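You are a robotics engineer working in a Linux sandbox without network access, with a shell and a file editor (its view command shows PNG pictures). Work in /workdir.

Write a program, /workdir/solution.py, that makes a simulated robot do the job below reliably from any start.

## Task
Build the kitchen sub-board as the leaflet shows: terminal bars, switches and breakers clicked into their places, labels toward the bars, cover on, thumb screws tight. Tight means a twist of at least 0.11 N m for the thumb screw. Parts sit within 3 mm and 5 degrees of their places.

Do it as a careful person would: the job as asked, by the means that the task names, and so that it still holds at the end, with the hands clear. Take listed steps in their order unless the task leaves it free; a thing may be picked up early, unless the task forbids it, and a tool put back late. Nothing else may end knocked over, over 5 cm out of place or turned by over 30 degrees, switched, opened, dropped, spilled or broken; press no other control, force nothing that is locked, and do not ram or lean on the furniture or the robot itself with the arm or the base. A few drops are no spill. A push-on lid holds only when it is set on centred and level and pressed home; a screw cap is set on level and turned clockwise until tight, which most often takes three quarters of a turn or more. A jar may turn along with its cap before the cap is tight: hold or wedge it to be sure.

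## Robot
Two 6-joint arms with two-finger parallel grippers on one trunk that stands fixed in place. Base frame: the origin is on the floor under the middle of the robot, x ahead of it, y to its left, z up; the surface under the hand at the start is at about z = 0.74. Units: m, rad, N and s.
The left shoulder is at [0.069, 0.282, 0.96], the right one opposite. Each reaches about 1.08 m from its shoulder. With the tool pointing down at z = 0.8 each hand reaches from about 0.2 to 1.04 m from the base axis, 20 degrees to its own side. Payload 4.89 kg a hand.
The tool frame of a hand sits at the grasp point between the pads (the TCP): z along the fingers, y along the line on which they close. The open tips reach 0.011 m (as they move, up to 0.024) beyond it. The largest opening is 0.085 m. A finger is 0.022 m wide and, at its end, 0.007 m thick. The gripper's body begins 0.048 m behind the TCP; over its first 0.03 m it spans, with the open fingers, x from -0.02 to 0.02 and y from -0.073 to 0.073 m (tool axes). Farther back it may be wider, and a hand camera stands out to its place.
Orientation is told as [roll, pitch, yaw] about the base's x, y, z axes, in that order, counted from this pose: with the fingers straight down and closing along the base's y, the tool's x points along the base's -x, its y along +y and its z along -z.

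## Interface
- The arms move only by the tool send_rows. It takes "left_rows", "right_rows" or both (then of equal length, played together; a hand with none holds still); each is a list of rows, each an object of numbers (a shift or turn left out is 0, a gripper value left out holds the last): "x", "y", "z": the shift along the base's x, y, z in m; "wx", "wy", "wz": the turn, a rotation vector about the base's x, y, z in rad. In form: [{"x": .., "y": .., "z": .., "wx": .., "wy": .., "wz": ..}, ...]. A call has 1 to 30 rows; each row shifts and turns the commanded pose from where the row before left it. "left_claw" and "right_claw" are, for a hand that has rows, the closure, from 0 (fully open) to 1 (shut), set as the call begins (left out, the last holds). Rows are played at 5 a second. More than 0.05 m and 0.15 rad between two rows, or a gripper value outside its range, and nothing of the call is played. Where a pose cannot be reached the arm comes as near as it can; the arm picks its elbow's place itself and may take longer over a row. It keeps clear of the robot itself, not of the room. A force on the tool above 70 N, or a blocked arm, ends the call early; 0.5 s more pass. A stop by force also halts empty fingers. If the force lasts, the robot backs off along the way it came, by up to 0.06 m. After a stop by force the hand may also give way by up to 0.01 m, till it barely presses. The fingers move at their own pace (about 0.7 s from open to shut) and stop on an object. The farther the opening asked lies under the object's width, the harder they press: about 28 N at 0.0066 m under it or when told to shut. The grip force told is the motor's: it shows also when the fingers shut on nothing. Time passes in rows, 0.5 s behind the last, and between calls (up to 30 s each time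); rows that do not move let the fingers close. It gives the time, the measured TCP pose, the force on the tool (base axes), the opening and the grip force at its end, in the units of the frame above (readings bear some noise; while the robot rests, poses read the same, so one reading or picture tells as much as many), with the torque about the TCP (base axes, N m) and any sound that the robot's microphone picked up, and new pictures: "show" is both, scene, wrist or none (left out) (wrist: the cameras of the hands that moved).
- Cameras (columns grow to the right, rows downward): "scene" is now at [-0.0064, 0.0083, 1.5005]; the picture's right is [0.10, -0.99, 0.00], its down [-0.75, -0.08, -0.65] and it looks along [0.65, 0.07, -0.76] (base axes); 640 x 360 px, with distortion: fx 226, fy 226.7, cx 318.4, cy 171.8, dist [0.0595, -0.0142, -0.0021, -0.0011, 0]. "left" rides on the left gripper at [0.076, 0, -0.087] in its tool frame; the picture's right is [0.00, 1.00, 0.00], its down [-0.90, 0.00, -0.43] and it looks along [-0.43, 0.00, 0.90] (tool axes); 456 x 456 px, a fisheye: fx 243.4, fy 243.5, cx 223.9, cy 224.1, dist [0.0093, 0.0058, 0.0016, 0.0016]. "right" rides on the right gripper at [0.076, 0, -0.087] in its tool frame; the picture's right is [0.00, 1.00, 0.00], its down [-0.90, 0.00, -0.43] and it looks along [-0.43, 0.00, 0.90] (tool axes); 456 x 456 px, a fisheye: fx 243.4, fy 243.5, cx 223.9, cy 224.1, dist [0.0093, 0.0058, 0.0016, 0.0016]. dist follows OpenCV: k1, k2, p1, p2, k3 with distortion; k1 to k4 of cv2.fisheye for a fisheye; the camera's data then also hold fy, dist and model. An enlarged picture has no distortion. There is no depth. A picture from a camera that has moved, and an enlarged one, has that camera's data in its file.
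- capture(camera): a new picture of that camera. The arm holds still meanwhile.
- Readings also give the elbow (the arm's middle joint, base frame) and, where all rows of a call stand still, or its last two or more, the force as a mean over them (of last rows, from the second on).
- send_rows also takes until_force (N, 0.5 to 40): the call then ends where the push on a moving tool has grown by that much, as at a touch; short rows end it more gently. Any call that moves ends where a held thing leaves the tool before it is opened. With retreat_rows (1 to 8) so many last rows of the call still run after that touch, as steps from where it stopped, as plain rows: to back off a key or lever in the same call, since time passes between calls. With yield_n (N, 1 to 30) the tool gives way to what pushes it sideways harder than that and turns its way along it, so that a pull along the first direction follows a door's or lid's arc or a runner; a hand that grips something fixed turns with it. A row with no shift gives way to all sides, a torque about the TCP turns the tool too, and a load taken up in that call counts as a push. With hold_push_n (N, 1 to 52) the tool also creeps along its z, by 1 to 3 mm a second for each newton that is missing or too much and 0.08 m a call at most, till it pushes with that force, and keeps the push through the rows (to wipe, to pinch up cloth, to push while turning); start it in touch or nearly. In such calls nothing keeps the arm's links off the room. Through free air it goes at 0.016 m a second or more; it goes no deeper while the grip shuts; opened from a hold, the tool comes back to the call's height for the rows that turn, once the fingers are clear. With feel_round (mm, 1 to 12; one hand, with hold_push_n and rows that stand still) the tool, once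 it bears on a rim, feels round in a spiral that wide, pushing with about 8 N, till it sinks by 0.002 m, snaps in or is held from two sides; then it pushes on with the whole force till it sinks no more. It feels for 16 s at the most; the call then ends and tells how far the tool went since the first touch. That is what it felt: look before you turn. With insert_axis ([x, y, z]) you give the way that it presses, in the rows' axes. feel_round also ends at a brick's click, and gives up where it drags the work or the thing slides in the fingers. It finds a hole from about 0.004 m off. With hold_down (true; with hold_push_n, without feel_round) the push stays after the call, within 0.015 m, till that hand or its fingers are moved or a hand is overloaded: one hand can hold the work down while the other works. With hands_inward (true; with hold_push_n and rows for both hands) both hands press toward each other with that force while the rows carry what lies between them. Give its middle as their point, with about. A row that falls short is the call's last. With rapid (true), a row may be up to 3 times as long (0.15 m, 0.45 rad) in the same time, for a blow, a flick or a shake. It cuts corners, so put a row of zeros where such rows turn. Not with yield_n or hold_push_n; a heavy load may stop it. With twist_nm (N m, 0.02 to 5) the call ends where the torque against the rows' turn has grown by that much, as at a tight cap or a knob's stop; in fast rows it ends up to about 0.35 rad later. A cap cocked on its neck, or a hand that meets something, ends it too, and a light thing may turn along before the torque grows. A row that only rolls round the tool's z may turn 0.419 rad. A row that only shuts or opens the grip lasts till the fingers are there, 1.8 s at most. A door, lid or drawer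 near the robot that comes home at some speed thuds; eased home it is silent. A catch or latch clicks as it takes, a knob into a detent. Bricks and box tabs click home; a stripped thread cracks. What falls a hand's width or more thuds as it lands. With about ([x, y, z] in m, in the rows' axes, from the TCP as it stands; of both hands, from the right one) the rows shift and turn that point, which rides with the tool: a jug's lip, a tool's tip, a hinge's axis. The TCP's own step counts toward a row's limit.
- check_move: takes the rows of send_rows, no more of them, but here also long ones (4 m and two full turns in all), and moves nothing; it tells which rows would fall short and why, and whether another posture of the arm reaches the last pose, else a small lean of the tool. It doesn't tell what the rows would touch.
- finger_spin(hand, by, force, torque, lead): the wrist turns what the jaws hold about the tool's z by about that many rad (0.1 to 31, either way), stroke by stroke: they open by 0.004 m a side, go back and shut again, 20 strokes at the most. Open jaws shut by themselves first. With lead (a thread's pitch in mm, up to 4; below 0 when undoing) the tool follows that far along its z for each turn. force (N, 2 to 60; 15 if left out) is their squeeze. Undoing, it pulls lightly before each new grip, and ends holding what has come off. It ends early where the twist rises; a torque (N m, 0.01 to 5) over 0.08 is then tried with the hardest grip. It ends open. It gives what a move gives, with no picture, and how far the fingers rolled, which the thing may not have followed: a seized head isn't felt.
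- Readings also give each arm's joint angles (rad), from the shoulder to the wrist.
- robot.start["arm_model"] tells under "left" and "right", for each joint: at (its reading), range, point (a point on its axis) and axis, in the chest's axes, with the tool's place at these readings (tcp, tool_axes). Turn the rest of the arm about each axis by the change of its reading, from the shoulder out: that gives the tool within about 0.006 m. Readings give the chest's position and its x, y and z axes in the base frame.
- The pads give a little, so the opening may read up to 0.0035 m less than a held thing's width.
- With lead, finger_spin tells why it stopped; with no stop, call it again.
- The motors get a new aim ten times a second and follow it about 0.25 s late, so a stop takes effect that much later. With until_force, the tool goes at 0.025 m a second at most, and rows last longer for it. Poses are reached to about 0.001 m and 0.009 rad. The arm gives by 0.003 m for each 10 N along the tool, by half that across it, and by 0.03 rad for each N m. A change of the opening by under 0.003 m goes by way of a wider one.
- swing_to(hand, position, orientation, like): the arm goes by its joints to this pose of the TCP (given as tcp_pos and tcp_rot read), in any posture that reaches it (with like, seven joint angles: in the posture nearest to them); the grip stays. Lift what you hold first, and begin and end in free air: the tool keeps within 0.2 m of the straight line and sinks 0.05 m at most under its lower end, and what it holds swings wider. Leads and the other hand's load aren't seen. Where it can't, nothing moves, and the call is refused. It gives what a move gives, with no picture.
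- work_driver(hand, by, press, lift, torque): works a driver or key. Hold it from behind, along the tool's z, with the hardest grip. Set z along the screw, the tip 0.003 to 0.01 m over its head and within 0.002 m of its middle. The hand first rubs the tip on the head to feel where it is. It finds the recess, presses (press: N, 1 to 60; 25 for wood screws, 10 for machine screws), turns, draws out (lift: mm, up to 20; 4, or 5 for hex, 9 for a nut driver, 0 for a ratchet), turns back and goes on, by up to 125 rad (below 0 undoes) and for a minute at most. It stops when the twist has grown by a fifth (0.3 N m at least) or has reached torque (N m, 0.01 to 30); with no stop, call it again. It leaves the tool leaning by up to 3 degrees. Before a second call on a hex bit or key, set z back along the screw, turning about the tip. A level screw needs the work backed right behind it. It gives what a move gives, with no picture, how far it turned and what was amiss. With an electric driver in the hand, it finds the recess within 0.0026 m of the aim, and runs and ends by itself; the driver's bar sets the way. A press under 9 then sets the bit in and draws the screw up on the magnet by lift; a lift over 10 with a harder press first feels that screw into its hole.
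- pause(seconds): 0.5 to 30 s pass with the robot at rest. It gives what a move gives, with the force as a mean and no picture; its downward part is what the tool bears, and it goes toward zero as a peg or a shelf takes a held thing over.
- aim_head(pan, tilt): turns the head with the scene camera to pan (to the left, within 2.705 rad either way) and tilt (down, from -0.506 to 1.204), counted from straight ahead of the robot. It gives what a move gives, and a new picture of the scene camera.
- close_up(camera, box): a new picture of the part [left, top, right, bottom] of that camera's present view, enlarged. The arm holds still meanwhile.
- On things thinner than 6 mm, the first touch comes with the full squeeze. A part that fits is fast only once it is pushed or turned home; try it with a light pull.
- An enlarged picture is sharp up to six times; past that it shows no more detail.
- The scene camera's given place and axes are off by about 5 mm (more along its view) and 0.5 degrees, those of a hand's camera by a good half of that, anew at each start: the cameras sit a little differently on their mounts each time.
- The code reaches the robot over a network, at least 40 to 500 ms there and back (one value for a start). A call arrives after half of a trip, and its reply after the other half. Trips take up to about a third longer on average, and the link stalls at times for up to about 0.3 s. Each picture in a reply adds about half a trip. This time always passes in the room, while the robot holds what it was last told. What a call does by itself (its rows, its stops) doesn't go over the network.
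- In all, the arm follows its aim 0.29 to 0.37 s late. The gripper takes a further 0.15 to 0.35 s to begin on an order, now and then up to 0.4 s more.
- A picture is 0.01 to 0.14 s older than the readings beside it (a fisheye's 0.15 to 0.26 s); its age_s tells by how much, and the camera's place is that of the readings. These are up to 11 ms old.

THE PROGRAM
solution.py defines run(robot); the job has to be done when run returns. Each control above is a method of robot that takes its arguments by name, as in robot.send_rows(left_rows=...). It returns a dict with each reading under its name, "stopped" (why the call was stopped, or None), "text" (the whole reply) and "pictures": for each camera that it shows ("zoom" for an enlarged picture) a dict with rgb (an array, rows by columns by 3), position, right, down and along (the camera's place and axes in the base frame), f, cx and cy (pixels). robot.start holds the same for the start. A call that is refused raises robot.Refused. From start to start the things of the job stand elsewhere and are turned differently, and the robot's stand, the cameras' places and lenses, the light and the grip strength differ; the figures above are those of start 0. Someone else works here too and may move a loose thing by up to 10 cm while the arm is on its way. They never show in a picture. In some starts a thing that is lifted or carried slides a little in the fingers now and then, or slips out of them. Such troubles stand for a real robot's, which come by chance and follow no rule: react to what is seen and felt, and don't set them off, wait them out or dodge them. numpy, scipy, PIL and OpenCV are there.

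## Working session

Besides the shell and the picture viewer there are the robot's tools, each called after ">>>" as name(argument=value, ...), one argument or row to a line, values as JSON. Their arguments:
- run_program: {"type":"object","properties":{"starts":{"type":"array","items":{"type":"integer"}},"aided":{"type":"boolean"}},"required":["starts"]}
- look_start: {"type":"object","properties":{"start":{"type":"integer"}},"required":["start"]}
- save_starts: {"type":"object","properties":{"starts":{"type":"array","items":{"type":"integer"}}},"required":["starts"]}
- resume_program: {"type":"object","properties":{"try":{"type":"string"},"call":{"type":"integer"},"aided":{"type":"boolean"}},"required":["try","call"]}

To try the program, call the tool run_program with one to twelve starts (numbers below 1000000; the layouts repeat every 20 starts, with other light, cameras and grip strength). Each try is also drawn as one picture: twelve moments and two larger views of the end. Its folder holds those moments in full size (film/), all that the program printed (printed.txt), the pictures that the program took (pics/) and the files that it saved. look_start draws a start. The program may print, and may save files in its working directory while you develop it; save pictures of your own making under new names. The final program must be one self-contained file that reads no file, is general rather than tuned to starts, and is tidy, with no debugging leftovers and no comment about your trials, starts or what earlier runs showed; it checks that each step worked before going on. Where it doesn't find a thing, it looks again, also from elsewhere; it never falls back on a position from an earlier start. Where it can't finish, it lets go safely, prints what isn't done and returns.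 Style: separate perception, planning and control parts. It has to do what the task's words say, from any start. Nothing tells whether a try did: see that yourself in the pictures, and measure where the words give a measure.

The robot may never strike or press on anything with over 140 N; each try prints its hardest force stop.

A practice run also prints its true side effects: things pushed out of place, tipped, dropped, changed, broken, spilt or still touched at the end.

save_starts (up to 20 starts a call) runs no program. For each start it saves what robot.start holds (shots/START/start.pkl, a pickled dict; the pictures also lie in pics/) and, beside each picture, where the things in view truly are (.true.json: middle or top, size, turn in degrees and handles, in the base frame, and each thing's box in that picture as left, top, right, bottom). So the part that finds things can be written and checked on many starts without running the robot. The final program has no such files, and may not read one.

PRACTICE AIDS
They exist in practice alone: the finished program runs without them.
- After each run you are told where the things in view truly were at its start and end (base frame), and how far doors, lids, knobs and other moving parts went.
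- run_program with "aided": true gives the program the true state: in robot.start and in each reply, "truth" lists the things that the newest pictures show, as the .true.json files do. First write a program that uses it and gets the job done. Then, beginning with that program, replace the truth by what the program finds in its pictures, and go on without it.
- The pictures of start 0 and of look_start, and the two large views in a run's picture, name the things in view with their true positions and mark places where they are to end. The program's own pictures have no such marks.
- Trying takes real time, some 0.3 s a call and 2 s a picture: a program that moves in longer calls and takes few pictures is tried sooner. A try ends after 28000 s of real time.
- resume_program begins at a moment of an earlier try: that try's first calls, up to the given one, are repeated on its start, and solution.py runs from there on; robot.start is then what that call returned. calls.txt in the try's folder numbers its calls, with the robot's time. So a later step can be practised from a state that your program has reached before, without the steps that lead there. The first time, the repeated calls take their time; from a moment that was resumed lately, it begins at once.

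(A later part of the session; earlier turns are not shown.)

>>> run_program(
  starts=[606,613,601,605,608,610,611,614,618,619],
  aided=true,
)

```text
start 606: the program ran to its end; ended at 1806 s after 868 calls; force stops 0; side effects: none; picture: runs/026_start606/film.png
truly, at the start (base frame, m): sub-board back box middle [0.554, 0.074, 0.775], turned -80.0 degrees; sub-board cover middle [0.557, 0.389, 0.776], turned -16.0 degrees; red main switch middle [0.624, -0.405, 0.784], turned 28.0 degrees; grey trip switch middle [0.684, -0.14, 0.787], turned -86.0 degrees; purple hob breaker middle [0.597, -0.256, 0.787], turned -88.0 degrees; orange oven breaker middle [0.735, -0.19, 0.787], turned -88.0 degrees; teal socket breaker middle [0.598, -0.318, 0.787], turned -88.0 degrees; yellow light breaker middle [0.737, -0.252, 0.787], turned -88.0 degrees; blue terminal bar middle [0.786, 0.235, 0.76], turned 67.0 degrees; green terminal bar middle [0.901, 0.493, 0.752], turned -71.0 degrees; thumb screw middle [0.77, 0.361, 0.763], turned 69.0 degrees; thumb screw middle [0.873, 0.324, 0.754], turned -133.0 degrees; sub-board parts board middle [0.667, -0.254, 0.744], turned -88.0 degrees
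truly, at the end (base frame, m): sub-board back box middle [0.555, 0.076, 0.775], turned -81.0 degrees; sub-board cover middle [0.556, 0.076, 0.802], turned -81.0 degrees; red main switch middle [0.532, 0.127, 0.802], turned -81.0 degrees; grey trip switch middle [0.538, 0.092, 0.802], turned -81.0 degrees; purple hob breaker middle [0.542, 0.065, 0.802], turned -81.0 degrees; orange oven breaker middle [0.545, 0.047, 0.802], turned -81.0 degrees; teal socket breaker middle [0.548, 0.029, 0.802], turned -81.0 degrees; yellow light breaker middle [0.551, 0.012, 0.802], turned -81.0 degrees; thumb screw middle [0.525, 0.168, 0.814], turned -42.0 degrees; thumb screw middle [0.556, -0.021, 0.814], turned 68.0 degrees; blue hinge carton middle [0.58, -0.78, 0.749], turned 86.0 degrees
truly, parts that move: brown spares box tuck flap turns from 90 (shut) to 0 (open) degrees: -0 at the start, -0 to -0 on the way, -0 at the end; brown spares box left lid wing turns from 90 (shut) to 0 (open) degrees: 0 at the start, 0 to 0 on the way, 0 at the end; brown spares box lid turns from 90 (shut) to 0 (open) degrees: -0 at the start, -0 to -0 on the way, -0 at the end; brown spares box left back ear turns from 90 (shut) to 0 (open) degrees: 0 at the start, 0 to 0 on the way, 0 at the end
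fitting the first thumb screw: a finger met something on the way down
The sub-board is built.

start 613: the program ran to its end; ended at 1608 s after 834 calls; force stops 0; side effects: none; picture: runs/026_start613/film.png
truly, at the start (base frame, m): sub-board back box middle [0.553, 0.068, 0.775], turned 179.0 degrees; sub-board cover middle [0.496, 0.415, 0.775], turned -62.0 degrees; red main switch middle [0.589, -0.137, 0.787], turned 71.0 degrees; grey trip switch middle [0.801, -0.299, 0.778], turned 0.0 degrees; purple hob breaker middle [0.555, -0.235, 0.787], turned -90.0 degrees; orange oven breaker middle [0.695, -0.173, 0.787], turned -90.0 degrees; teal socket breaker middle [0.555, -0.297, 0.787], turned -90.0 degrees; yellow light breaker middle [0.695, -0.235, 0.787], turned -90.0 degrees; blue terminal bar middle [0.425, 0.226, 0.752], turned -13.0 degrees; green terminal bar middle [0.715, 0.28, 0.761], turned 77.0 degrees; thumb screw middle [0.674, 0.441, 0.763], turned -64.0 degrees; thumb screw middle [0.524, 0.233, 0.754], turned 176.0 degrees; sub-board parts board middle [0.625, -0.235, 0.744], turned -90.0 degrees; sub-board parts board middle [0.625, 0.375, 0.753], turned -90.0 degrees; sub-board leaflet middle [0.92, 0.036, 0.873], turned -87.0 degrees; brown spares box tuck flap middle [0.86, -0.518, 0.741], turned to -0.0 degrees (shut 90.0, open 0.0)
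truly, at the end (base frame, m): sub-board back box middle [0.552, 0.067, 0.775], turned 179.0 degrees; sub-board cover middle [0.552, 0.066, 0.802], turned 179.0 degrees; red main switch middle [0.607, 0.08, 0.802], turned 179.0 degrees; grey trip switch middle [0.571, 0.081, 0.802], turned 179.0 degrees; purple hob breaker middle [0.544, 0.081, 0.802], turned 179.0 degrees; orange oven breaker middle [0.526, 0.081, 0.802], turned 179.0 degrees; teal socket breaker middle [0.508, 0.082, 0.802], turned 179.0 degrees; yellow light breaker middle [0.49, 0.082, 0.802], turned 179.0 degrees; thumb screw middle [0.456, 0.083, 0.814], turned -138.0 degrees; thumb screw middle [0.648, 0.079, 0.814], turned 116.0 degrees; blue hinge carton middle [0.53, -0.78, 0.749], turned 86.0 degrees; brown spares box left inner wall middle [0.651, -0.805, 0.741], turned to 0.0 degrees (shut 90.0, open 0.0)
truly, parts that move: brown spares box tuck flap turns from 90 (shut) to 0 (open) degrees: -0 at the start, -0 to -0 on the way, -0 at the end; brown spares box left inner wall turns from 90 (shut) to 0 (open) degrees: 0 at the start, 0 to 0 on the way, 0 at the end; brown spares box lid turns from 90 (shut) to 0 (open) degrees: -0 at the start, -0 to -0 on the way, -0 at the end; brown spares box left lid wing turns from 90 (shut) to 0 (open) degrees: 0 at the start, 0 to 0 on the way, 0 at the end
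The sub-board is built.

start 601: the program ran to its end; ended at 2505 s after 978 calls; force stops 0; side effects: none; picture: runs/026_start601/film.png
truly, at the start (base frame, m): sub-board back box middle [0.609, 0.065, 0.775], turned 26.0 degrees; sub-board cover middle [0.547, 0.36, 0.776], turned 97.0 degrees; red main switch middle [0.686, -0.41, 0.778], turned 122.0 degrees; grey trip switch middle [0.77, -0.419, 0.758], turned -101.0 degrees; purple hob breaker middle [0.605, -0.235, 0.787], turned -90.0 degrees; orange oven breaker middle [0.745, -0.173, 0.787], turned -90.0 degrees; teal socket breaker middle [0.605, -0.297, 0.787], turned -90.0 degrees; yellow light breaker middle [0.745, -0.235, 0.787], turned -90.0 degrees; blue terminal bar middle [0.932, 0.499, 0.752], turned -31.0 degrees; green terminal bar middle [0.681, 0.548, 0.752], turned 125.0 degrees; thumb screw middle [0.874, 0.421, 0.754], turned -20.0 degrees; thumb screw middle [0.735, 0.324, 0.763], turned 46.0 degrees; sub-board parts board middle [0.675, -0.235, 0.744], turned -90.0 degrees; sub-board parts board middle [0.675, 0.375, 0.753], turned -90.0 degrees
truly, at the end (base frame, m): sub-board back box middle [0.608, 0.066, 0.775], turned 26.0 degrees; sub-board cover middle [0.609, 0.066, 0.802], turned 26.0 degrees; red main switch middle [0.566, 0.029, 0.802], turned 26.0 degrees; grey trip switch middle [0.599, 0.045, 0.802], turned 26.0 degrees; purple hob breaker middle [0.623, 0.057, 0.802], turned 26.0 degrees; orange oven breaker middle [0.639, 0.065, 0.802], turned 26.0 degrees; teal socket breaker middle [0.655, 0.073, 0.802], turned 26.0 degrees; yellow light breaker middle [0.671, 0.081, 0.802], turned 26.0 degrees; green terminal bar middle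 [0.532, 0.185, 0.747], turned 102.0 degrees; thumb screw middle [0.874, 0.421, 0.754], turned -20.0 degrees; thumb screw middle [0.286, 0.024, 0.754], turned -44.0 degrees; blue hinge carton middle [0.58, -0.78, 0.749], turned 86.0 degrees
truly, parts that move: brown spares box tuck flap turns from 90 (shut) to 0 (open) degrees: -0 at the start, -0 to -0 on the way, -0 at the end; brown spares box left lid wing turns from 90 (shut) to 0 (open) degrees: 0 at the start, 0 to 0 on the way, 0 at the end; brown spares box lid turns from 90 (shut) to 0 (open) degrees: -0 at the start, -0 to -0 on the way, -0 at the end; brown spares box left back ear turns from 90 (shut) to 0 (open) degrees: 0 at the start, 0 to 0 on the way, 0 at the end; brown spares box left inner wall turns from 90 (shut) to 0 (open) degrees: 0 at the start, 0 to 0 on the way, 0 at the end
fitting the green terminal bar: dropped on purpose
fitting the green terminal bar: there is no way to grasp it
fitting the green terminal bar: there is no way to grasp it
fitting the green terminal bar: there is no way to grasp it
SKIP green terminal bar
fitting the trip switch: dropped on purpose
fitting the trip switch: it does not sit in the fingers as it should
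fitting the hob breaker: dropped on purpose
fitting the socket breaker: dropped on purpose
fitting the first thumb screw: dropped on purpose
fitting the first thumb screw: it does not go into its seat
fitting the first thumb screw: it slipped in the fingers
fitting the first thumb screw: there is no free way
SKIP first thumb screw
Not done: fitting the second thumb screw; tightening the second thumb screw

start 605: the program ran to its end; ended at 4298 s after 1320 calls; force stops 0; side effects: none; picture: runs/026_start605/film.png
truly, at the start (base frame, m): sub-board back box middle [0.497, -0.001, 0.775], turned 107.0 degrees; sub-board cover middle [0.588, 0.403, 0.776], turned -109.0 degrees; red main switch middle [0.752, -0.46, 0.784], turned 9.0 degrees; grey trip switch middle [0.633, -0.423, 0.787], turned -107.0 degrees; purple hob breaker middle [0.594, -0.307, 0.787], turned -92.0 degrees; orange oven breaker middle [0.736, -0.249, 0.787], turned -92.0 degrees; teal socket breaker middle [0.592, -0.369, 0.787], turned -92.0 degrees; yellow light breaker middle [0.734, -0.311, 0.787], turned -92.0 degrees; blue terminal bar middle [0.752, -0.057, 0.752], turned 172.0 degrees; green terminal bar middle [0.827, 0.416, 0.758], turned -55.0 degrees; thumb screw middle [0.613, 0.181, 0.754], turned 143.0 degrees; thumb screw middle [0.859, 0.335, 0.754], turned 56.0 degrees; sub-board parts board middle [0.642, 0.385, 0.753], turned -109.0 degrees; sub-board parts board middle [0.664, -0.309, 0.744], turned -92.0 degrees; sub-board leaflet middle [0.972, 0.044, 0.873], turned -87.0 degrees
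truly, at the end (base frame, m): sub-board back box middle [0.497, -0.001, 0.775], turned 107.0 degrees; sub-board cover middle [0.444, -0.065, 0.813], turned 122.0 degrees; red main switch middle [0.526, -0.048, 0.802], turned 107.0 degrees; grey trip switch middle [0.516, -0.014, 0.802], turned 107.0 degrees; purple hob breaker middle [0.508, 0.011, 0.802], turned 107.0 degrees; orange oven breaker middle [0.502, 0.029, 0.802], turned 107.0 degrees; teal socket breaker middle [0.497, 0.046, 0.802], turned 107.0 degrees; yellow light breaker middle [0.492, 0.063, 0.802], turned 107.0 degrees; blue terminal bar middle [0.457, -0.058, 0.777], turned -73.0 degrees; green terminal bar middle [0.432, 0.023, 0.777], turned 107.0 degrees; thumb screw middle [0.613, 0.181, 0.754], turned 143.0 degrees; thumb screw middle [0.859, 0.335, 0.754], turned 56.0 degrees; blue hinge carton middle [0.58, -0.83, 0.749], turned 86.0 degrees
truly, parts that move: brown spares box tuck flap turns from 90 (shut) to 0 (open) degrees: -0 at the start, -0 to -0 on the way, -0 at the end; brown spares box left lid wing turns from 90 (shut) to 0 (open) degrees: 0 at the start, 0 to 0 on the way, 0 at the end; brown spares box lid turns from 90 (shut) to 0 (open) degrees: -0 at the start, -0 to -0 on the way, -0 at the end; brown spares box left back ear turns from 90 (shut) to 0 (open) degrees: 0 at the start, 0 to 0 on the way, 0 at the end
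fitting the green terminal bar: dropped on purpose
fitting the green terminal bar: there is no free way
fitting the green terminal bar: it slipped in the fingers
fitting the main switch: dropped on purpose
fitting the hob breaker: dropped on purpose
fitting the blue terminal bar: it is stuck where it lies
fitting the blue terminal bar: it is stuck where it lies
fitting the blue terminal bar: the blue terminal bar is not to be found
fitting the blue terminal bar: it is stuck where it lies
SKIP blue terminal bar
fitting the socket breaker: it slipped in the fingers
fitting the socket breaker: dropped on purpose
fitting the cover: dropped on purpose
fitting the cover: the green terminal bar is not to be found
fitting the green terminal bar: the green terminal bar is not to be found
fitting the green terminal bar: the blue terminal bar is not to be found
fitting the green terminal bar: the blue terminal bar is not to be found
fitting the green terminal bar: the green terminal bar is not to be found
SKIP green terminal bar
Not done: fitting the cover; fitting the first thumb screw; fitting the second thumb screw; tightening the first thumb screw; tightening the second thumb screw

start 608: the program ran to its end; ended at 3521 s after 1044 calls; force stops 0; side effects: none; picture: runs/026_start608/film.png
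truly, at the start (base frame, m): sub-board back box middle [0.585, 0.093, 0.775], turned -90.0 degrees; sub-board cover middle [0.505, 0.453, 0.776], turned 18.0 degrees; red main switch middle [0.451, -0.116, 0.784], turned 17.0 degrees; grey trip switch middle [0.73, -0.392, 0.758], turned 123.0 degrees; purple hob breaker middle [0.539, -0.193, 0.787], turned -93.0 degrees; orange oven breaker middle [0.682, -0.138, 0.787], turned -93.0 degrees; teal socket breaker middle [0.536, -0.254, 0.787], turned -93.0 degrees; yellow light breaker middle [0.679, -0.2, 0.787], turned -93.0 degrees; blue terminal bar middle [0.901, 0.374, 0.752], turned 121.0 degrees; green terminal bar middle [0.876, 0.562, 0.752], turned -179.0 degrees; thumb screw middle [0.525, 0.282, 0.754], turned -14.0 degrees; thumb screw middle [0.693, 0.604, 0.754], turned -44.0 degrees; sub-board parts board middle [0.609, -0.196, 0.744], turned -93.0 degrees; sub-board parts board middle [0.625, 0.425, 0.753], turned -90.0 degrees; brown spares box left lid wing middle [0.739, -0.559, 0.741], turned to 0.0 degrees (shut 90.0, open 0.0)
truly, at the end (base frame, m): sub-board back box middle [0.584, 0.093, 0.775], turned -90.0 degrees; sub-board cover middle [0.51, 0.09, 0.81], turned -89.0 degrees; red main switch middle [0.57, 0.147, 0.802], turned -90.0 degrees; grey trip switch middle [0.57, 0.111, 0.802], turned -90.0 degrees; purple hob breaker middle [0.57, 0.084, 0.803], turned -90.0 degrees; orange oven breaker middle [0.57, 0.066, 0.802], turned -90.0 degrees; teal socket breaker middle [0.57, 0.048, 0.802], turned -90.0 degrees; yellow light breaker middle [0.57, 0.03, 0.802], turned -90.0 degrees; blue terminal bar middle [0.639, 0.135, 0.777], turned 90.0 degrees; green terminal bar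 middle [0.639, 0.051, 0.777], turned 90.0 degrees; thumb screw middle [0.525, 0.282, 0.754], turned -14.0 degrees; thumb screw middle [0.693, 0.604, 0.754], turned -44.0 degrees; blue hinge carton middle [0.53, -0.73, 0.749], turned 86.0 degrees; brown spares box left inner wall middle [0.651, -0.755, 0.741], turned to 0.0 degrees (shut 90.0, open 0.0)
truly, parts that move: brown spares box left lid wing turns from 90 (shut) to 0 (open) degrees: 0 at the start, 0 to 0 on the way, 0 at the end; brown spares box left inner wall turns from 90 (shut) to 0 (open) degrees: 0 at the start, 0 to 0 on the way, 0 at the end; brown spares box tuck flap turns from 90 (shut) to 0 (open) degrees: -0 at the start, -0 to -0 on the way, -0 at the end; brown spares box lid turns from 90 (shut) to 0 (open) degrees: -0 at the start, -0 to -0 on the way, -0 at the end; brown spares box left back ear turns from 90 (shut) to 0 (open) degrees: 0 at the start, 0 to 0 on the way, 0 at the end; brown spares box left wall top turns from 90 (shut) to 0 (open) degrees: 0 at the start, 0 to 0 on the way, 0 at the end; brown spares box left outer wall turns from 90 (shut) to 0 (open) degrees: 0 at the start, 0 to 0 on the way, 0 at the end
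fitting the trip switch: dropped on purpose
fitting the hob breaker: dropped on purpose
fitting the oven breaker: dropped on purpose
fitting the light breaker: dropped on purpose
fitting the oven breaker: there is no way to grasp it
fitting the oven breaker: the oven breaker is not to be found
fitting the oven breaker: the oven breaker is not to be found
SKIP oven breaker
fitting the cover: dropped on purpose
fitting the cover: the main switch is not to be found
fitting the main switch: the main switch is not to be found
fitting the main switch: the main switch is not to be found
fitting the main switch: the main switch is not to be found
fitting the main switch: the main switch is not to be found
SKIP main switch
Not done: fitting the trip switch; fitting the hob breaker; fitting the socket breaker; fitting the light breaker; fitting the cover; fitting the first thumb screw; fitting the second thumb screw; tightening the first thumb screw; tightening the second thumb screw

start 610: the program ran to its end; ended at 3714 s after 1233 calls; force stops 0; side effects: none; picture: runs/026_start610/film.png
truly, at the start (base frame, m): sub-board back box middle [0.628, -0.065, 0.775], turned 10.0 degrees; sub-board cover middle [0.583, 0.288, 0.776], turned -121.0 degrees; red main switch middle [0.809, -0.426, 0.787], turned 88.0 degrees; grey trip switch middle [0.717, -0.518, 0.778], turned -19.0 degrees; purple hob breaker middle [0.647, -0.335, 0.787], turned -91.0 degrees; orange oven breaker middle [0.788, -0.276, 0.787], turned -91.0 degrees; teal socket breaker middle [0.646, -0.397, 0.787], turned -91.0 degrees; yellow light breaker middle [0.787, -0.338, 0.787], turned -91.0 degrees; blue terminal bar middle [0.826, -0.086, 0.752], turned 80.0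 degrees; green terminal bar middle [0.858, 0.091, 0.752], turned -102.0 degrees; thumb screw middle [0.772, 0.294, 0.763], turned -154.0 degrees; thumb screw middle [0.846, 0.438, 0.754], turned 31.0 degrees; sub-board parts board middle [0.725, 0.275, 0.753], turned -90.0 degrees; sub-board leaflet middle [1.015, -0.028, 0.873], turned -89.0 degrees; sub-board parts board middle [0.717, -0.336, 0.744], turned -91.0 degrees
truly, at the end (base frame, m): sub-board back box middle [0.628, -0.065, 0.775], turned 10.0 degrees; sub-board cover middle [0.591, -0.09, 0.826], turned 10.0 degrees; red main switch middle [0.578, -0.088, 0.802], turned 10.0 degrees; grey trip switch middle [0.613, -0.082, 0.802], turned 10.0 degrees; purple hob breaker middle [0.64, -0.077, 0.802], turned 10.0 degrees; orange oven breaker middle [0.658, -0.074, 0.802], turned 10.0 degrees; teal socket breaker middle [0.675, -0.071, 0.802], turned 10.0 degrees; yellow light breaker middle [0.693, -0.068, 0.802], turned 10.0 degrees; blue terminal bar middle [0.578, -0.018, 0.777], turned 10.0 degrees; green terminal bar middle [0.66, -0.003, 0.777], turned 10.0 degrees; thumb screw middle [0.772, 0.294, 0.763], turned -154.0 degrees; thumb screw middle [0.846, 0.438, 0.754], turned 31.0 degrees
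truly, parts that move: brown spares box tuck flap turns from 90 (shut) to 0 (open) degrees: -0 at the start, -0 to -0 on the way, -0 at the end; brown spares box left lid wing turns from 90 (shut) to 0 (open) degrees: 0 at the start, 0 to 0 on the way, 0 at the end; brown spares box lid turns from 90 (shut) to 0 (open) degrees: -0 at the start, -0 to -0 on the way, -0 at the end; brown spares box left back ear turns from 90 (shut) to 0 (open) degrees: 0 at the start, 0 to 0 on the way, 0 at the end
fitting the blue terminal bar: dropped on purpose
fitting the green terminal bar: dropped on purpose
fitting the main switch: dropped on purpose
fitting the trip switch: dropped on purpose
fitting the trip switch: it slipped in the fingers
fitting the oven breaker: dropped on purpose
fitting the light breaker: it slipped in the fingers
fitting the cover: dropped on purpose
fitting the cover: the blue terminal bar is not to be found
fitting the blue terminal bar: the blue terminal bar is not to be found
fitting the blue terminal bar: the blue terminal bar is not to be found
fitting the blue terminal bar: the blue terminal bar is not to be found
SKIP blue terminal bar
fitting the green terminal bar: the green terminal bar is not to be found
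fitting the green terminal bar: the green terminal bar is not to be found
fitting the green terminal bar: the green terminal bar is not to be found
fitting the green terminal bar: the green terminal bar is not to be found
SKIP green terminal bar
Not done: fitting the socket breaker; fitting the light breaker; fitting the cover; fitting the first thumb screw; fitting the second thumb screw; tightening the first thumb screw; tightening the second thumb screw

start 611: the program ran to its end; ended at 4633 s after 1141 calls; force stops 1, the hardest at 77 N; side effects: none; picture: runs/026_start611/film.png
truly, at the start (base frame, m): sub-board back box middle [0.58, -0.03, 0.775], turned -90.0 degrees; sub-board cover middle [0.567, 0.275, 0.776], turned -90.0 degrees; red main switch middle [0.722, -0.421, 0.787], turned -109.0 degrees; grey trip switch middle [0.553, -0.22, 0.787], turned 104.0 degrees; purple hob breaker middle [0.555, -0.335, 0.787], turned -90.0 degrees; orange oven breaker middle [0.695, -0.273, 0.787], turned -90.0 degrees; teal socket breaker middle [0.555, -0.397, 0.787], turned -90.0 degrees; yellow light breaker middle [0.695, -0.335, 0.787], turned -90.0 degrees; blue terminal bar middle [0.917, 0.214, 0.752], turned -63.0 degrees; green terminal bar middle [0.846, 0.226, 0.752], turned -148.0 degrees; thumb screw middle [0.718, 0.419, 0.754], turned -127.0 degrees; thumb screw middle [0.662, 0.124, 0.754], turned 1.0 degrees; sub-board parts board middle [0.625, -0.335, 0.744], turned -90.0 degrees; sub-board parts board middle [0.625, 0.275, 0.753], turned -90.0 degrees; sub-board leaflet middle [0.91, -0.055, 0.873], turned -95.0 degrees
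truly, at the end (base frame, m): sub-board back box middle [0.58, -0.03, 0.775], turned -90.0 degrees; sub-board cover middle [0.508, -0.031, 0.806], turned -90.0 degrees; red main switch middle [0.566, 0.024, 0.802], turned -90.0 degrees; grey trip switch middle [0.566, -0.011, 0.802], turned -90.0 degrees; purple hob breaker middle [0.566, -0.038, 0.802], turned -90.0 degrees; orange oven breaker middle [0.566, -0.057, 0.802], turned -90.0 degrees; teal socket breaker middle [0.566, -0.075, 0.802], turned -90.0 degrees; yellow light breaker middle [0.566, -0.092, 0.802], turned -90.0 degrees; blue terminal bar middle [0.635, 0.012, 0.777], turned -90.0 degrees; green terminal bar middle [0.635, -0.072, 0.777], turned 90.0 degrees; thumb screw middle [0.718, 0.419, 0.754], turned -127.0 degrees; thumb screw middle [0.662, 0.124, 0.754], turned 1.0 degrees; blue hinge carton middle [0.53, -0.88, 0.749], turned 86.0 degrees
truly, parts that move: brown spares box tuck flap turns from 90 (shut) to 0 (open) degrees: -0 at the start, -0 to -0 on the way, -0 at the end; brown spares box lid turns from 90 (shut) to 0 (open) degrees: -0 at the start, -0 to -0 on the way, -0 at the end; brown spares box left lid wing turns from 90 (shut) to 0 (open) degrees: 0 at the start, 0 to 0 on the way, 0 at the end; brown spares box left back ear turns from 90 (shut) to 0 (open) degrees: 0 at the start, 0 to 0 on the way, 0 at the end
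fitting the main switch: dropped on purpose
fitting the hob breaker: dropped on purpose
fitting the hob breaker: it slipped in the fingers
fitting the cover: dropped on purpose
fitting the cover: the trip switch is not to be found
fitting the main switch: the main switch is not to be found
fitting the main switch: the oven breaker is not to be found
fitting the main switch: the oven breaker is not to be found
SKIP main switch
fitting the trip switch: there is no way to grasp it
fitting the trip switch: the oven breaker is not to be found
fitting the trip switch: the oven breaker is not to be found
fitting the trip switch: the oven breaker is not to be found
SKIP trip switch
Not done: fitting the hob breaker; fitting the oven breaker; fitting the socket breaker; fitting the light breaker; fitting the cover; fitting the first thumb screw; fitting the second thumb screw; tightening the first thumb screw; tightening the second thumb screw

start 614: the program ran to its end; ended at 3868 s after 1014 calls; force stops 0; side effects: none; picture: runs/026_start614/film.png
truly, at the start (base frame, m): sub-board back box middle [0.647, 0.126, 0.775], turned -88.0 degrees; sub-board cover middle [0.487, 0.453, 0.775], turned -77.0 degrees; red main switch middle [0.728, -0.373, 0.778], turned -46.0 degrees; grey trip switch middle [0.514, 0.102, 0.778], turned 2.0 degrees; purple hob breaker middle [0.539, -0.206, 0.787], turned -90.0 degrees; orange oven breaker middle [0.679, -0.143, 0.787], turned -90.0 degrees; teal socket breaker middle [0.54, -0.268, 0.787], turned -90.0 degrees; yellow light breaker middle [0.679, -0.205, 0.787], turned -90.0 degrees; blue terminal bar middle [0.8, 0.537, 0.752], turned -122.0 degrees; green terminal bar middle [0.728, 0.596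, 0.752], turned -92.0 degrees; thumb screw middle [0.725, 0.352, 0.763], turned 34.0 degrees; thumb screw middle [0.634, 0.427, 0.763], turned 162.0 degrees; sub-board parts board middle [0.609, -0.206, 0.744], turned -90.0 degrees; sub-board parts board middle [0.615, 0.416, 0.753], turned -89.0 degrees; sub-board leaflet middle [0.904, 0.052, 0.873], turned -89.0 degrees
truly, at the end (base frame, m): sub-board back box middle [0.647, 0.127, 0.775], turned -88.0 degrees; sub-board cover middle [0.64, 0.089, 0.827], turned -88.0 degrees; red main switch middle [0.631, 0.181, 0.802], turned -88.0 degrees; grey trip switch middle [0.632, 0.145, 0.802], turned -88.0 degrees; purple hob breaker middle [0.633, 0.118, 0.802], turned -88.0 degrees; orange oven breaker middle [0.634, 0.1, 0.802], turned -88.0 degrees; teal socket breaker middle [0.634, 0.082, 0.802], turned -88.0 degrees; yellow light breaker middle [0.635, 0.064, 0.802], turned -88.0 degrees; blue terminal bar middle [0.701, 0.17, 0.777], turned 92.0 degrees; green terminal bar middle [0.615, -0.063, 0.749], turned 168.0 degrees; thumb screw middle [0.725, 0.352, 0.763], turned 34.0 degrees; thumb screw middle [0.634, 0.427, 0.763], turned 162.0 degrees; blue hinge carton middle [0.53, -0.73, 0.749], turned 86.0 degrees; brown spares box left inner wall middle [0.651, -0.755, 0.741], turned to 0.0 degrees (shut 90.0, open 0.0)
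truly, parts that move: brown spares box left inner wall turns from 90 (shut) to 0 (open) degrees: 0 at the start, 0 to 0 on the way, 0 at the end; brown spares box tuck flap turns from 90 (shut) to 0 (open) degrees: -0 at the start, -0 to -0 on the way, -0 at the end; brown spares box lid turns from 90 (shut) to 0 (open) degrees: -0 at the start, -0 to -0 on the way, -0 at the end; brown spares box left lid wing turns from 90 (shut) to 0 (open) degrees: 0 at the start, 0 to 0 on the way, 0 at the end; brown spares box left back ear turns from 90 (shut) to 0 (open) degrees: 0 at the start, 0 to 0 on the way, 0 at the end; brown spares box left wall top turns from 90 (shut) to 0 (open) degrees: 0 at the start, 0 to 0 on the way, 0 at the end; brown spares box left outer wall turns from 90 (shut) to 0 (open) degrees: 0 at the start, 0 to 0 on the way, 0 at the end; brown spares box left front ear turns from 90 (shut) to 0 (open) degrees: -0 at the start, -0 to -0 on the way, -0 at the end
fitting the blue terminal bar: dropped on purpose
fitting the green terminal bar: dropped on purpose
fitting the green terminal bar: there is no way to grasp it
fitting the green terminal bar: there is no way to grasp it
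fitting the green terminal bar: there is no way to grasp it
SKIP green terminal bar
fitting the main switch: dropped on purpose
fitting the socket breaker: it slipped in the fingers
fitting the cover: dropped on purpose
fitting the cover: the main switch is not to be found
fitting the blue terminal bar: the main switch is not to be found
fitting the blue terminal bar: the main switch is not to be found
fitting the blue terminal bar: the main switch is not to be found
fitting the blue terminal bar: the main switch is not to be found
SKIP blue terminal bar
Not done: fitting the main switch; fitting the cover; fitting the first thumb screw; fitting the second thumb screw; tightening the first thumb screw; tightening the second thumb screw

start 618: the program ran to its end; ended at 1238 s after 492 calls; force stops 0; side effects: none; picture: runs/026_start618/film.png
truly, at the start (base frame, m): sub-board back box middle [0.515, -0.031, 0.775], turned -56.0 degrees; sub-board cover middle [0.567, 0.275, 0.776], turned -90.0 degrees; red main switch middle [0.74, -0.439, 0.787], turned 106.0 degrees; grey trip switch middle [0.415, -0.508, 0.778], turned 3.0 degrees; purple hob breaker middle [0.547, -0.34, 0.787], turned -89.0 degrees; orange oven breaker middle [0.686, -0.276, 0.787], turned -89.0 degrees; teal socket breaker middle [0.548, -0.402, 0.787], turned -89.0 degrees; yellow light breaker middle [0.687, -0.338, 0.787], turned -89.0 degrees; blue terminal bar middle [0.728, 0.097, 0.752], turned 131.0 degrees; green terminal bar middle [0.782, 0.354, 0.76], turned -159.0 degrees; thumb screw middle [0.821, 0.274, 0.754], turned 70.0 degrees; thumb screw middle [0.641, 0.425, 0.754], turned 115.0 degrees; sub-board parts board middle [0.617, -0.339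, 0.744], turned -89.0 degrees; sub-board parts board middle [0.625, 0.275, 0.753], turned -90.0 degrees; sub-board leaflet middle [0.924, -0.072, 0.873], turned -82.0 degrees; brown spares box tuck flap middle [0.86, -0.618, 0.741], turned to -0.0 degrees (shut 90.0, open 0.0)
truly, at the end (base frame, m): sub-board back box middle [0.516, -0.031, 0.775], turned -55.0 degrees; sub-board cover middle [0.518, -0.031, 0.802], turned -55.0 degrees; red main switch middle [0.475, 0.005, 0.802], turned -55.0 degrees; grey trip switch middle [0.495, -0.024, 0.802], turned -55.0 degrees; purple hob breaker middle [0.51, -0.047, 0.802], turned -55.0 degrees; orange oven breaker middle [0.521, -0.062, 0.802], turned -55.0 degrees; teal socket breaker middle [0.531, -0.076, 0.802], turned -55.0 degrees; yellow light breaker middle [0.541, -0.091, 0.802], turned -55.0 degrees; blue terminal bar middle [0.538, 0.035, 0.777], turned 125.0 degrees; green terminal bar middle [0.586, -0.034, 0.777], turned 125.0 degrees; thumb screw middle [0.56, -0.118, 0.814], turned 1.0 degrees; thumb screw middle [0.45, 0.04, 0.814], turned 68.0 degrees; blue hinge carton middle [0.53, -0.88, 0.749], turned 86.0 degrees
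truly, parts that move: brown spares box tuck flap turns from 90 (shut) to 0 (open) degrees: -0 at the start, -0 to -0 on the way, -0 at the end; brown spares box lid turns from 90 (shut) to 0 (open) degrees: -0 at the start, -0 to -0 on the way, -0 at the end; brown spares box left lid wing turns from 90 (shut) to 0 (open) degrees: 0 at the start, 0 to 0 on the way, 0 at the end; brown spares box left back ear turns from 90 (shut) to 0 (open) degrees: 0 at the start, 0 to 0 on the way, 0 at the end
fitting the socket breaker: dropped on purpose
The sub-board is built.

start 619: the program ran to its end; ended at 2013 s after 755 calls; force stops 0; side effects: none; picture: runs/026_start619/film.png
truly, at the start (base frame, m): sub-board back box middle [0.52, 0.169, 0.775], turned 84.0 degrees; sub-board cover middle [0.532, 0.56, 0.774], turned -126.0 degrees; red main switch middle [0.589, -0.286, 0.778], turned 93.0 degrees; grey trip switch middle [0.599, -0.018, 0.787], turned 94.0 degrees; purple hob breaker middle [0.54, -0.124, 0.787], turned -89.0 degrees; orange oven breaker middle [0.679, -0.061, 0.787], turned -89.0 degrees; teal socket breaker middle [0.54, -0.186, 0.787], turned -89.0 degrees; yellow light breaker middle [0.68, -0.123, 0.787], turned -89.0 degrees; blue terminal bar middle [0.731, 0.675, 0.752], turned -163.0 degrees; green terminal bar middle [0.784, 0.579, 0.759], turned -137.0 degrees; thumb screw middle [0.819, 0.522, 0.754], turned -34.0 degrees; thumb screw middle [0.8, 0.469, 0.754], turned 167.0 degrees; sub-board parts board middle [0.61, -0.124, 0.744], turned -89.0 degrees; sub-board parts board middle [0.625, 0.475, 0.753], turned -90.0 degrees; sub-board leaflet middle [0.887, 0.095, 0.873], turned -92.0 degrees
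truly, at the end (base frame, m): sub-board back box middle [0.521, 0.17, 0.775], turned 83.0 degrees; sub-board cover middle [0.52, 0.17, 0.802], turned 83.0 degrees; red main switch middle [0.528, 0.115, 0.802], turned 83.0 degrees; grey trip switch middle [0.533, 0.15, 0.802], turned 83.0 degrees; purple hob breaker middle [0.536, 0.177, 0.802], turned 83.0 degrees; orange oven breaker middle [0.538, 0.195, 0.802], turned 83.0 degrees; teal socket breaker middle [0.54, 0.213, 0.802], turned 83.0 degrees; yellow light breaker middle [0.542, 0.231, 0.802], turned 84.0 degrees; blue terminal bar middle [0.461, 0.134, 0.777], turned 83.0 degrees; green terminal bar middle [0.471, 0.217, 0.777], turned 83.0 degrees; thumb screw middle [0.542, 0.025, 0.754], turned -107.0 degrees; thumb screw middle [0.8, 0.469, 0.754], turned 167.0 degrees; blue hinge carton middle [0.53, -0.68, 0.749], turned 86.0 degrees; brown spares box left inner wall middle [0.651, -0.705, 0.741], turned to 0.0 degrees (shut 90.0, open 0.0); sub-board parts board middle [0.625, 0.475, 0.753], turned -90.0 degrees; brown spares box left wall top middle [0.685, -0.705, 0.741], turned to 0.0 degrees (shut 90.0, open 0.0)
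truly, parts that move: brown spares box left inner wall turns from 90 (shut) to 0 (open) degrees: 0 at the start, 0 to 0 on the way, 0 at the end; brown spares box left wall top turns from 90 (shut) to 0 (open) degrees: 0 at the start, 0 to 0 on the way, 0 at the end; brown spares box tuck flap turns from 90 (shut) to 0 (open) degrees: -0 at the start, -0 to -0 on the way, -0 at the end; brown spares box lid turns from 90 (shut) to 0 (open) degrees: -0 at the start, -0 to -0 on the way, -0 at the end; brown spares box left lid wing turns from 90 (shut) to 0 (open) degrees: 0 at the start, 0 to 0 on the way, 0 at the end; brown spares box back wall turns from 90 (shut) to 0 (open) degrees: -0 at the start, -0 to -0 on the way, -0 at the end; brown spares box left back ear turns from 90 (shut) to 0 (open) degrees: 0 at the start, 0 to 0 on the way, 0 at the end
fitting the green terminal bar: dropped on purpose
fitting the oven breaker: it slipped in the fingers
fitting the oven breaker: dropped on purpose
fitting the socket breaker: it slipped in the fingers
fitting the socket breaker: dropped on purpose
fitting the light breaker: dropped on purpose
fitting the light breaker: it slipped in the fingers
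fitting the cover: it slipped in the fingers
fitting the first thumb screw: dropped on purpose
fitting the first thumb screw: there is no way to grasp it
fitting the first thumb screw: there is no way to grasp it
fitting the first thumb screw: there is no way to grasp it
SKIP first thumb screw
Not done: fitting the second thumb screw; tightening the second thumb screw
```

```bash
cd /workdir; grep ' P ' runs/026_start606/log.txt | cut -c1-150 | sed -E 's/^ *[0-9]+ +[0-9]+ P //; s/ F\[.*\] w/ w/; s/\[0\.[0-9]+, //' | head -100
```

```text
top (75.0, 0.827]) box -81.0
start (75.0, 0.827]) box -81.0 [-0.03 0.01 0.02] w23.8
close at hand 34.5 (75.0, 0.827]) box -81.0 [0.02 -0.03] w18.6
close at hand 22.9 (75.0, 0.827]) box -81.0 [-0.02 -0.04] w18.4
close at hand 11.4 (75.0, 0.827]) box -81.0 [0.03 0.04] w18.7
close at hand 0.1 (75.0, 0.827]) box -81.0 [-0.04 -0.06] w19.0
close at hand -11.3 (75.0, 0.827]) box -81.0 [0.05 0.06] w18.2
opened (75.0, 0.827]) box -81.0
step 0.03 hand -1.5 (75.0, 0.827]) box -81.0 Tz 0.14 [-0.08 -0.01] w18.3 
step 0.03 hand -3.0 (75.0, 0.827]) box -81.0 Tz 0.08 [-0.03 -0.03] w18.3 
step 0.03 hand -4.8 (75.0, 0.827]) box -81.0 Tz 0.01 [-0.01 -0.04] w18.3 
step 0.03 hand -6.6 (75.0, 0.827]) box -81.0 Tz 0.05 [-0.06 -0.04] w18.6 
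step 0.03 hand -8.1 (75.0, 0.827]) box -81.0 Tz 0.07 [0.01 -0.03] w18.6 
step -0.03 hand -7.0 (76.0, 0.827]) box -81.0 Tz -0.09 [-0.10 -0.02] w18.6 
step -0.03 hand -5.2 (77.0, 0.827]) box -81.0 Tz -0.11 [-0.03 -0.03] w18.6 
step -0.03 hand -3.6 (79.0, 0.827]) box -81.0 Tz -0.04 [-0.02 -0.02] w18.6 
step -0.03 hand -1.6 (81.0, 0.827]) box -81.0 Tz -0.07 [-0.02 0.00] w18.6 
step -0.03 hand -0.1 (82.0, 0.827]) box -81.0 Tz -0.11 [-0.02 -0.02] w18.6 
step -0.03 hand 1.9 (84.0, 0.827]) box -81.0 Tz -0.14 [-0.04 -0.07] w18.6 
step -0.03 hand 3.4 (86.0, 0.827]) box -81.0 Tz -0.09 [-0.04 0.00] w18.6 
step -0.03 hand 5.3 (88.0, 0.827]) box -81.0 Tz -0.07 [-0.04 -0.03] w18.6 
step -0.06 hand 8.6 (91.0, 0.827]) box -81.0 Tz -0.03 [0.00 -0.01] w18.6 
step -0.06 hand 12.1 (95.0, 0.827]) box -81.0 Tz -0.01 [-0.01 0.02] w18.6 
step -0.06 hand 15.4 (98.0, 0.827]) box -81.0 Tz -0.01 [-0.02 -0.01] w18.6 
step -0.06 hand 19.1 (102.0, 0.827]) box -81.0 Tz -0.01 [0.00 -0.04] w18.6 
step -0.06 hand 22.3 (105.0, 0.827]) box -81.0 Tz -0.03 [0.03 0.00] w18.6 
step -0.06 hand 25.6 (108.0, 0.827]) box -81.0 Tz -0.01 [0.01 0.01] w18.6 
step 0.06 hand 22.7 (106.0, 0.827]) box -81.0 Tz 0.03 [0.00 0.01] w18.6 
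step 0.06 hand 19.1 (102.0, 0.827]) box -81.0 Tz -0.02 [-0.04 0.01] w18.6 
step 0.06 hand 15.8 (99.0, 0.827]) box -81.0 Tz 0.04 [0.01 -0.02] w18.6 
step 0.06 hand 12.4 (95.0, 0.827]) box -81.0 Tz 0.09 [0.01 0.04] w18.6 
step 0.03 hand 10.5 (94.0, 0.827]) box -81.0 Tz 0.03 [0.03 0.01] w18.6 
step 0.03 hand 9.0 (92.0, 0.827]) box -81.0 Tz 0.02 [0.00 0.01] w18.6 
step 0.03 hand 7.0 (91.0, 0.827]) box -81.0 Tz 0.11 [0.06 0.02] w18.6 
step 0.03 hand 5.5 (89.0, 0.827]) box -81.0 Tz 0.04 [0.03 0.05] w18.6 
step 0.03 hand 3.6 (88.0, 0.827]) box -81.0 Tz 0.02 [0.00 0.04] w18.6 
step 0.03 hand 2.2 (86.0, 0.827]) box -81.0 Tz 0.06 [0.02 -0.02] w18.6 
step 0.03 hand 0.4 (85.0, 0.827]) box -81.0 Tz 0.03 [0.04 -0.02] w18.6 
step 0.03 hand -1.6 (83.0, 0.827]) box -81.0 Tz 0.06 [0.00 -0.02] w18.6 
step 0.06 hand -4.9 (80.0, 0.827]) box -81.0 Tz 0.03 [-0.01 0.00] w18.6 
step 0.06 hand -8.2 (77.0, 0.827]) box -81.0 Tz 0.08 [0.00 0.03] w18.6 
step 0.06 hand -11.7 (74.0, 0.827]) box -81.0 Tz 0.21 [-0.02 0.02] w18.6 
step 0.06 hand -14.9 (72.0, 0.827]) box -81.0 Tz 0.17 [0.05 0.06] w18.6 
step 0.06 hand -18.4 (70.0, 0.827]) box -81.0 Tz 0.08 [0.11 0.12] w18.6 
step 0.06 hand -21.7 (67.0, 0.827]) box -81.0 Tz 0.15 [0.10 0.14] w18.5 
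end (67.0, 0.827]) box -81.0
top (-28.0, 0.827]) box -81.0
start (-28.0, 0.827]) box -81.0 [-0.05 0.00 -0.01] w23.4
close at hand 34.3 (-28.0, 0.827]) box -81.0 [0.01 0.05] w18.1
close at hand 23.1 (-28.0, 0.827]) box -81.0 [0.04 -0.05] w18.6
close at hand 11.6 (-28.0, 0.827]) box -81.0 [0.02 -0.10] w18.7
close at hand 0.2 (-28.0, 0.827]) box -81.0 [-0.01 0.03] w19.1
close at hand -11.3 (-28.0, 0.827]) box -81.0 [-0.06 -0.07] w18.8
opened (-28.0, 0.827]) box -81.0
step 0.03 hand -1.4 (-29.0, 0.827]) box -81.0 Tz 0.13 [0.04 0.03] w19.0 
step 0.03 hand -3.0 (-31.0, 0.827]) box -81.0 Tz 0.07 [0.05 0.05] w19.0 
step 0.03 hand -4.9 (-32.0, 0.827]) box -81.0 Tz 0.16 [0.07 0.03] w19.0 
step 0.03 hand -6.3 (-34.0, 0.827]) box -81.0 Tz 0.15 [0.09 0.07] w19.0 
step 0.03 hand -8.3 (-34.0, 0.827]) box -81.0 Tz 0.22 [0.06 0.05] w19.0 
step -0.03 hand -6.9 (-34.0, 0.827]) box -81.0 Tz -0.06 [0.08 0.05] w19.0 
step -0.03 hand -5.3 (-34.0, 0.827]) box -81.0 Tz -0.07 [-0.01 0.09] w19.0 
step -0.03 hand -3.7 (-34.0, 0.827]) box -81.0 Tz -0.02 [-0.03 0.10] w19.0 
step -0.03 hand -1.5 (-34.0, 0.827]) box -81.0 Tz -0.04 [0.07 0.11] w18.4 
step -0.03 hand -0.0 (-34.0, 0.827]) box -81.0 Tz -0.04 [0.03 -0.02] w18.4 
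step -0.03 hand 1.6 (-33.0, 0.827]) box -81.0 Tz -0.10 [-0.03 0.01] w18.4 
step -0.03 hand 3.5 (-33.0, 0.827]) box -81.0 Tz -0.09 [-0.05 -0.04] w18.4 
step -0.03 hand 4.9 (-32.0, 0.827]) box -81.0 Tz -0.04 [0.03 0.00] w18.4 
step -0.06 hand 8.5 (-28.0, 0.827]) box -81.0 Tz -0.11 [0.04 -0.04] w18.4 
step -0.06 hand 12.0 (-25.0, 0.827]) box -81.0 Tz -0.13 [-0.05 -0.05] w18.4 
step -0.06 hand 15.5 (-22.0, 0.827]) box -81.0 Tz -0.06 [-0.03 -0.02] w18.4 
step -0.06 hand 18.7 (-18.0, 0.827]) box -81.0 Tz -0.06 [-0.05 -0.04] w18.4 
step -0.06 hand 22.5 (-14.0, 0.827]) box -81.0 Tz -0.07 [0.02 0.00] w18.4 
step -0.06 hand 25.7 (-11.0, 0.827]) box -81.0 Tz -0.06 [-0.04 0.02] w18.4 
step 0.06 hand 22.5 (-14.0, 0.827]) box -81.0 Tz 0.08 [0.01 0.03] w18.4 
step 0.06 hand 19.1 (-17.0, 0.827]) box -81.0 Tz 0.02 [0.00 -0.04] w18.4 
step 0.06 hand 15.6 (-20.0, 0.827]) box -81.0 Tz 0.05 [0.01 -0.07] w18.4 
step 0.06 hand 12.3 (-23.0, 0.827]) box -81.0 Tz 0.13 [0.02 0.01] w18.4 
step 0.03 hand 10.8 (-25.0, 0.827]) box -81.0 Tz 0.00 [0.06 -0.01] w18.4 
step 0.03 hand 8.8 (-26.0, 0.827]) box -81.0 Tz 0.06 [0.07 0.09] w18.4 
step 0.03 hand 7.3 (-27.0, 0.827]) box -81.0 Tz 0.09 [0.04 0.04] w18.4 
step 0.03 hand 5.3 (-29.0, 0.827]) box -81.0 Tz 0.07 [0.06 0.01] w18.4 
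step 0.03 hand 3.8 (-30.0, 0.827]) box -81.0 Tz 0.19 [0.02 0.02] w18.4 
step 0.03 hand 2.0 (-32.0, 0.827]) box -81.0 Tz 0.09 [0.03 0.08] w18.4 
step 0.03 hand 0.3 (-33.0, 0.827]) box -81.0 Tz 0.12 [0.00 0.08] w18.4 
step 0.03 hand -1.4 (-34.0, 0.827]) box -81.0 Tz 0.14 [0.11 0.02] w18.4 
step 0.06 hand -4.7 (-37.0, 0.827]) box -81.0 Tz 0.18 [0.09 0.06] w18.4 
step 0.06 hand -8.1 (-40.0, 0.827]) box -81.0 Tz 0.26 [0.10 0.11] w18.5 
step 0.06 hand -11.7 (-41.0, 0.827]) box -81.0 Tz 0.21 [0.10 0.15] w18.5 
step 0.06 hand -15.1 (-41.0, 0.827]) box -81.0 Tz 0.16 [0.05 0.07] w18.5 
step 0.06 hand -18.7 (-42.0, 0.827]) box -81.0 Tz 0.10 [0.08 0.10] w18.5 
step 0.06 hand -22.0 (-42.0, 0.827]) box -81.0 Tz 0.09 [0.03 0.00] w18.5 
end (-42.0, 0.827]) box -81.0
```

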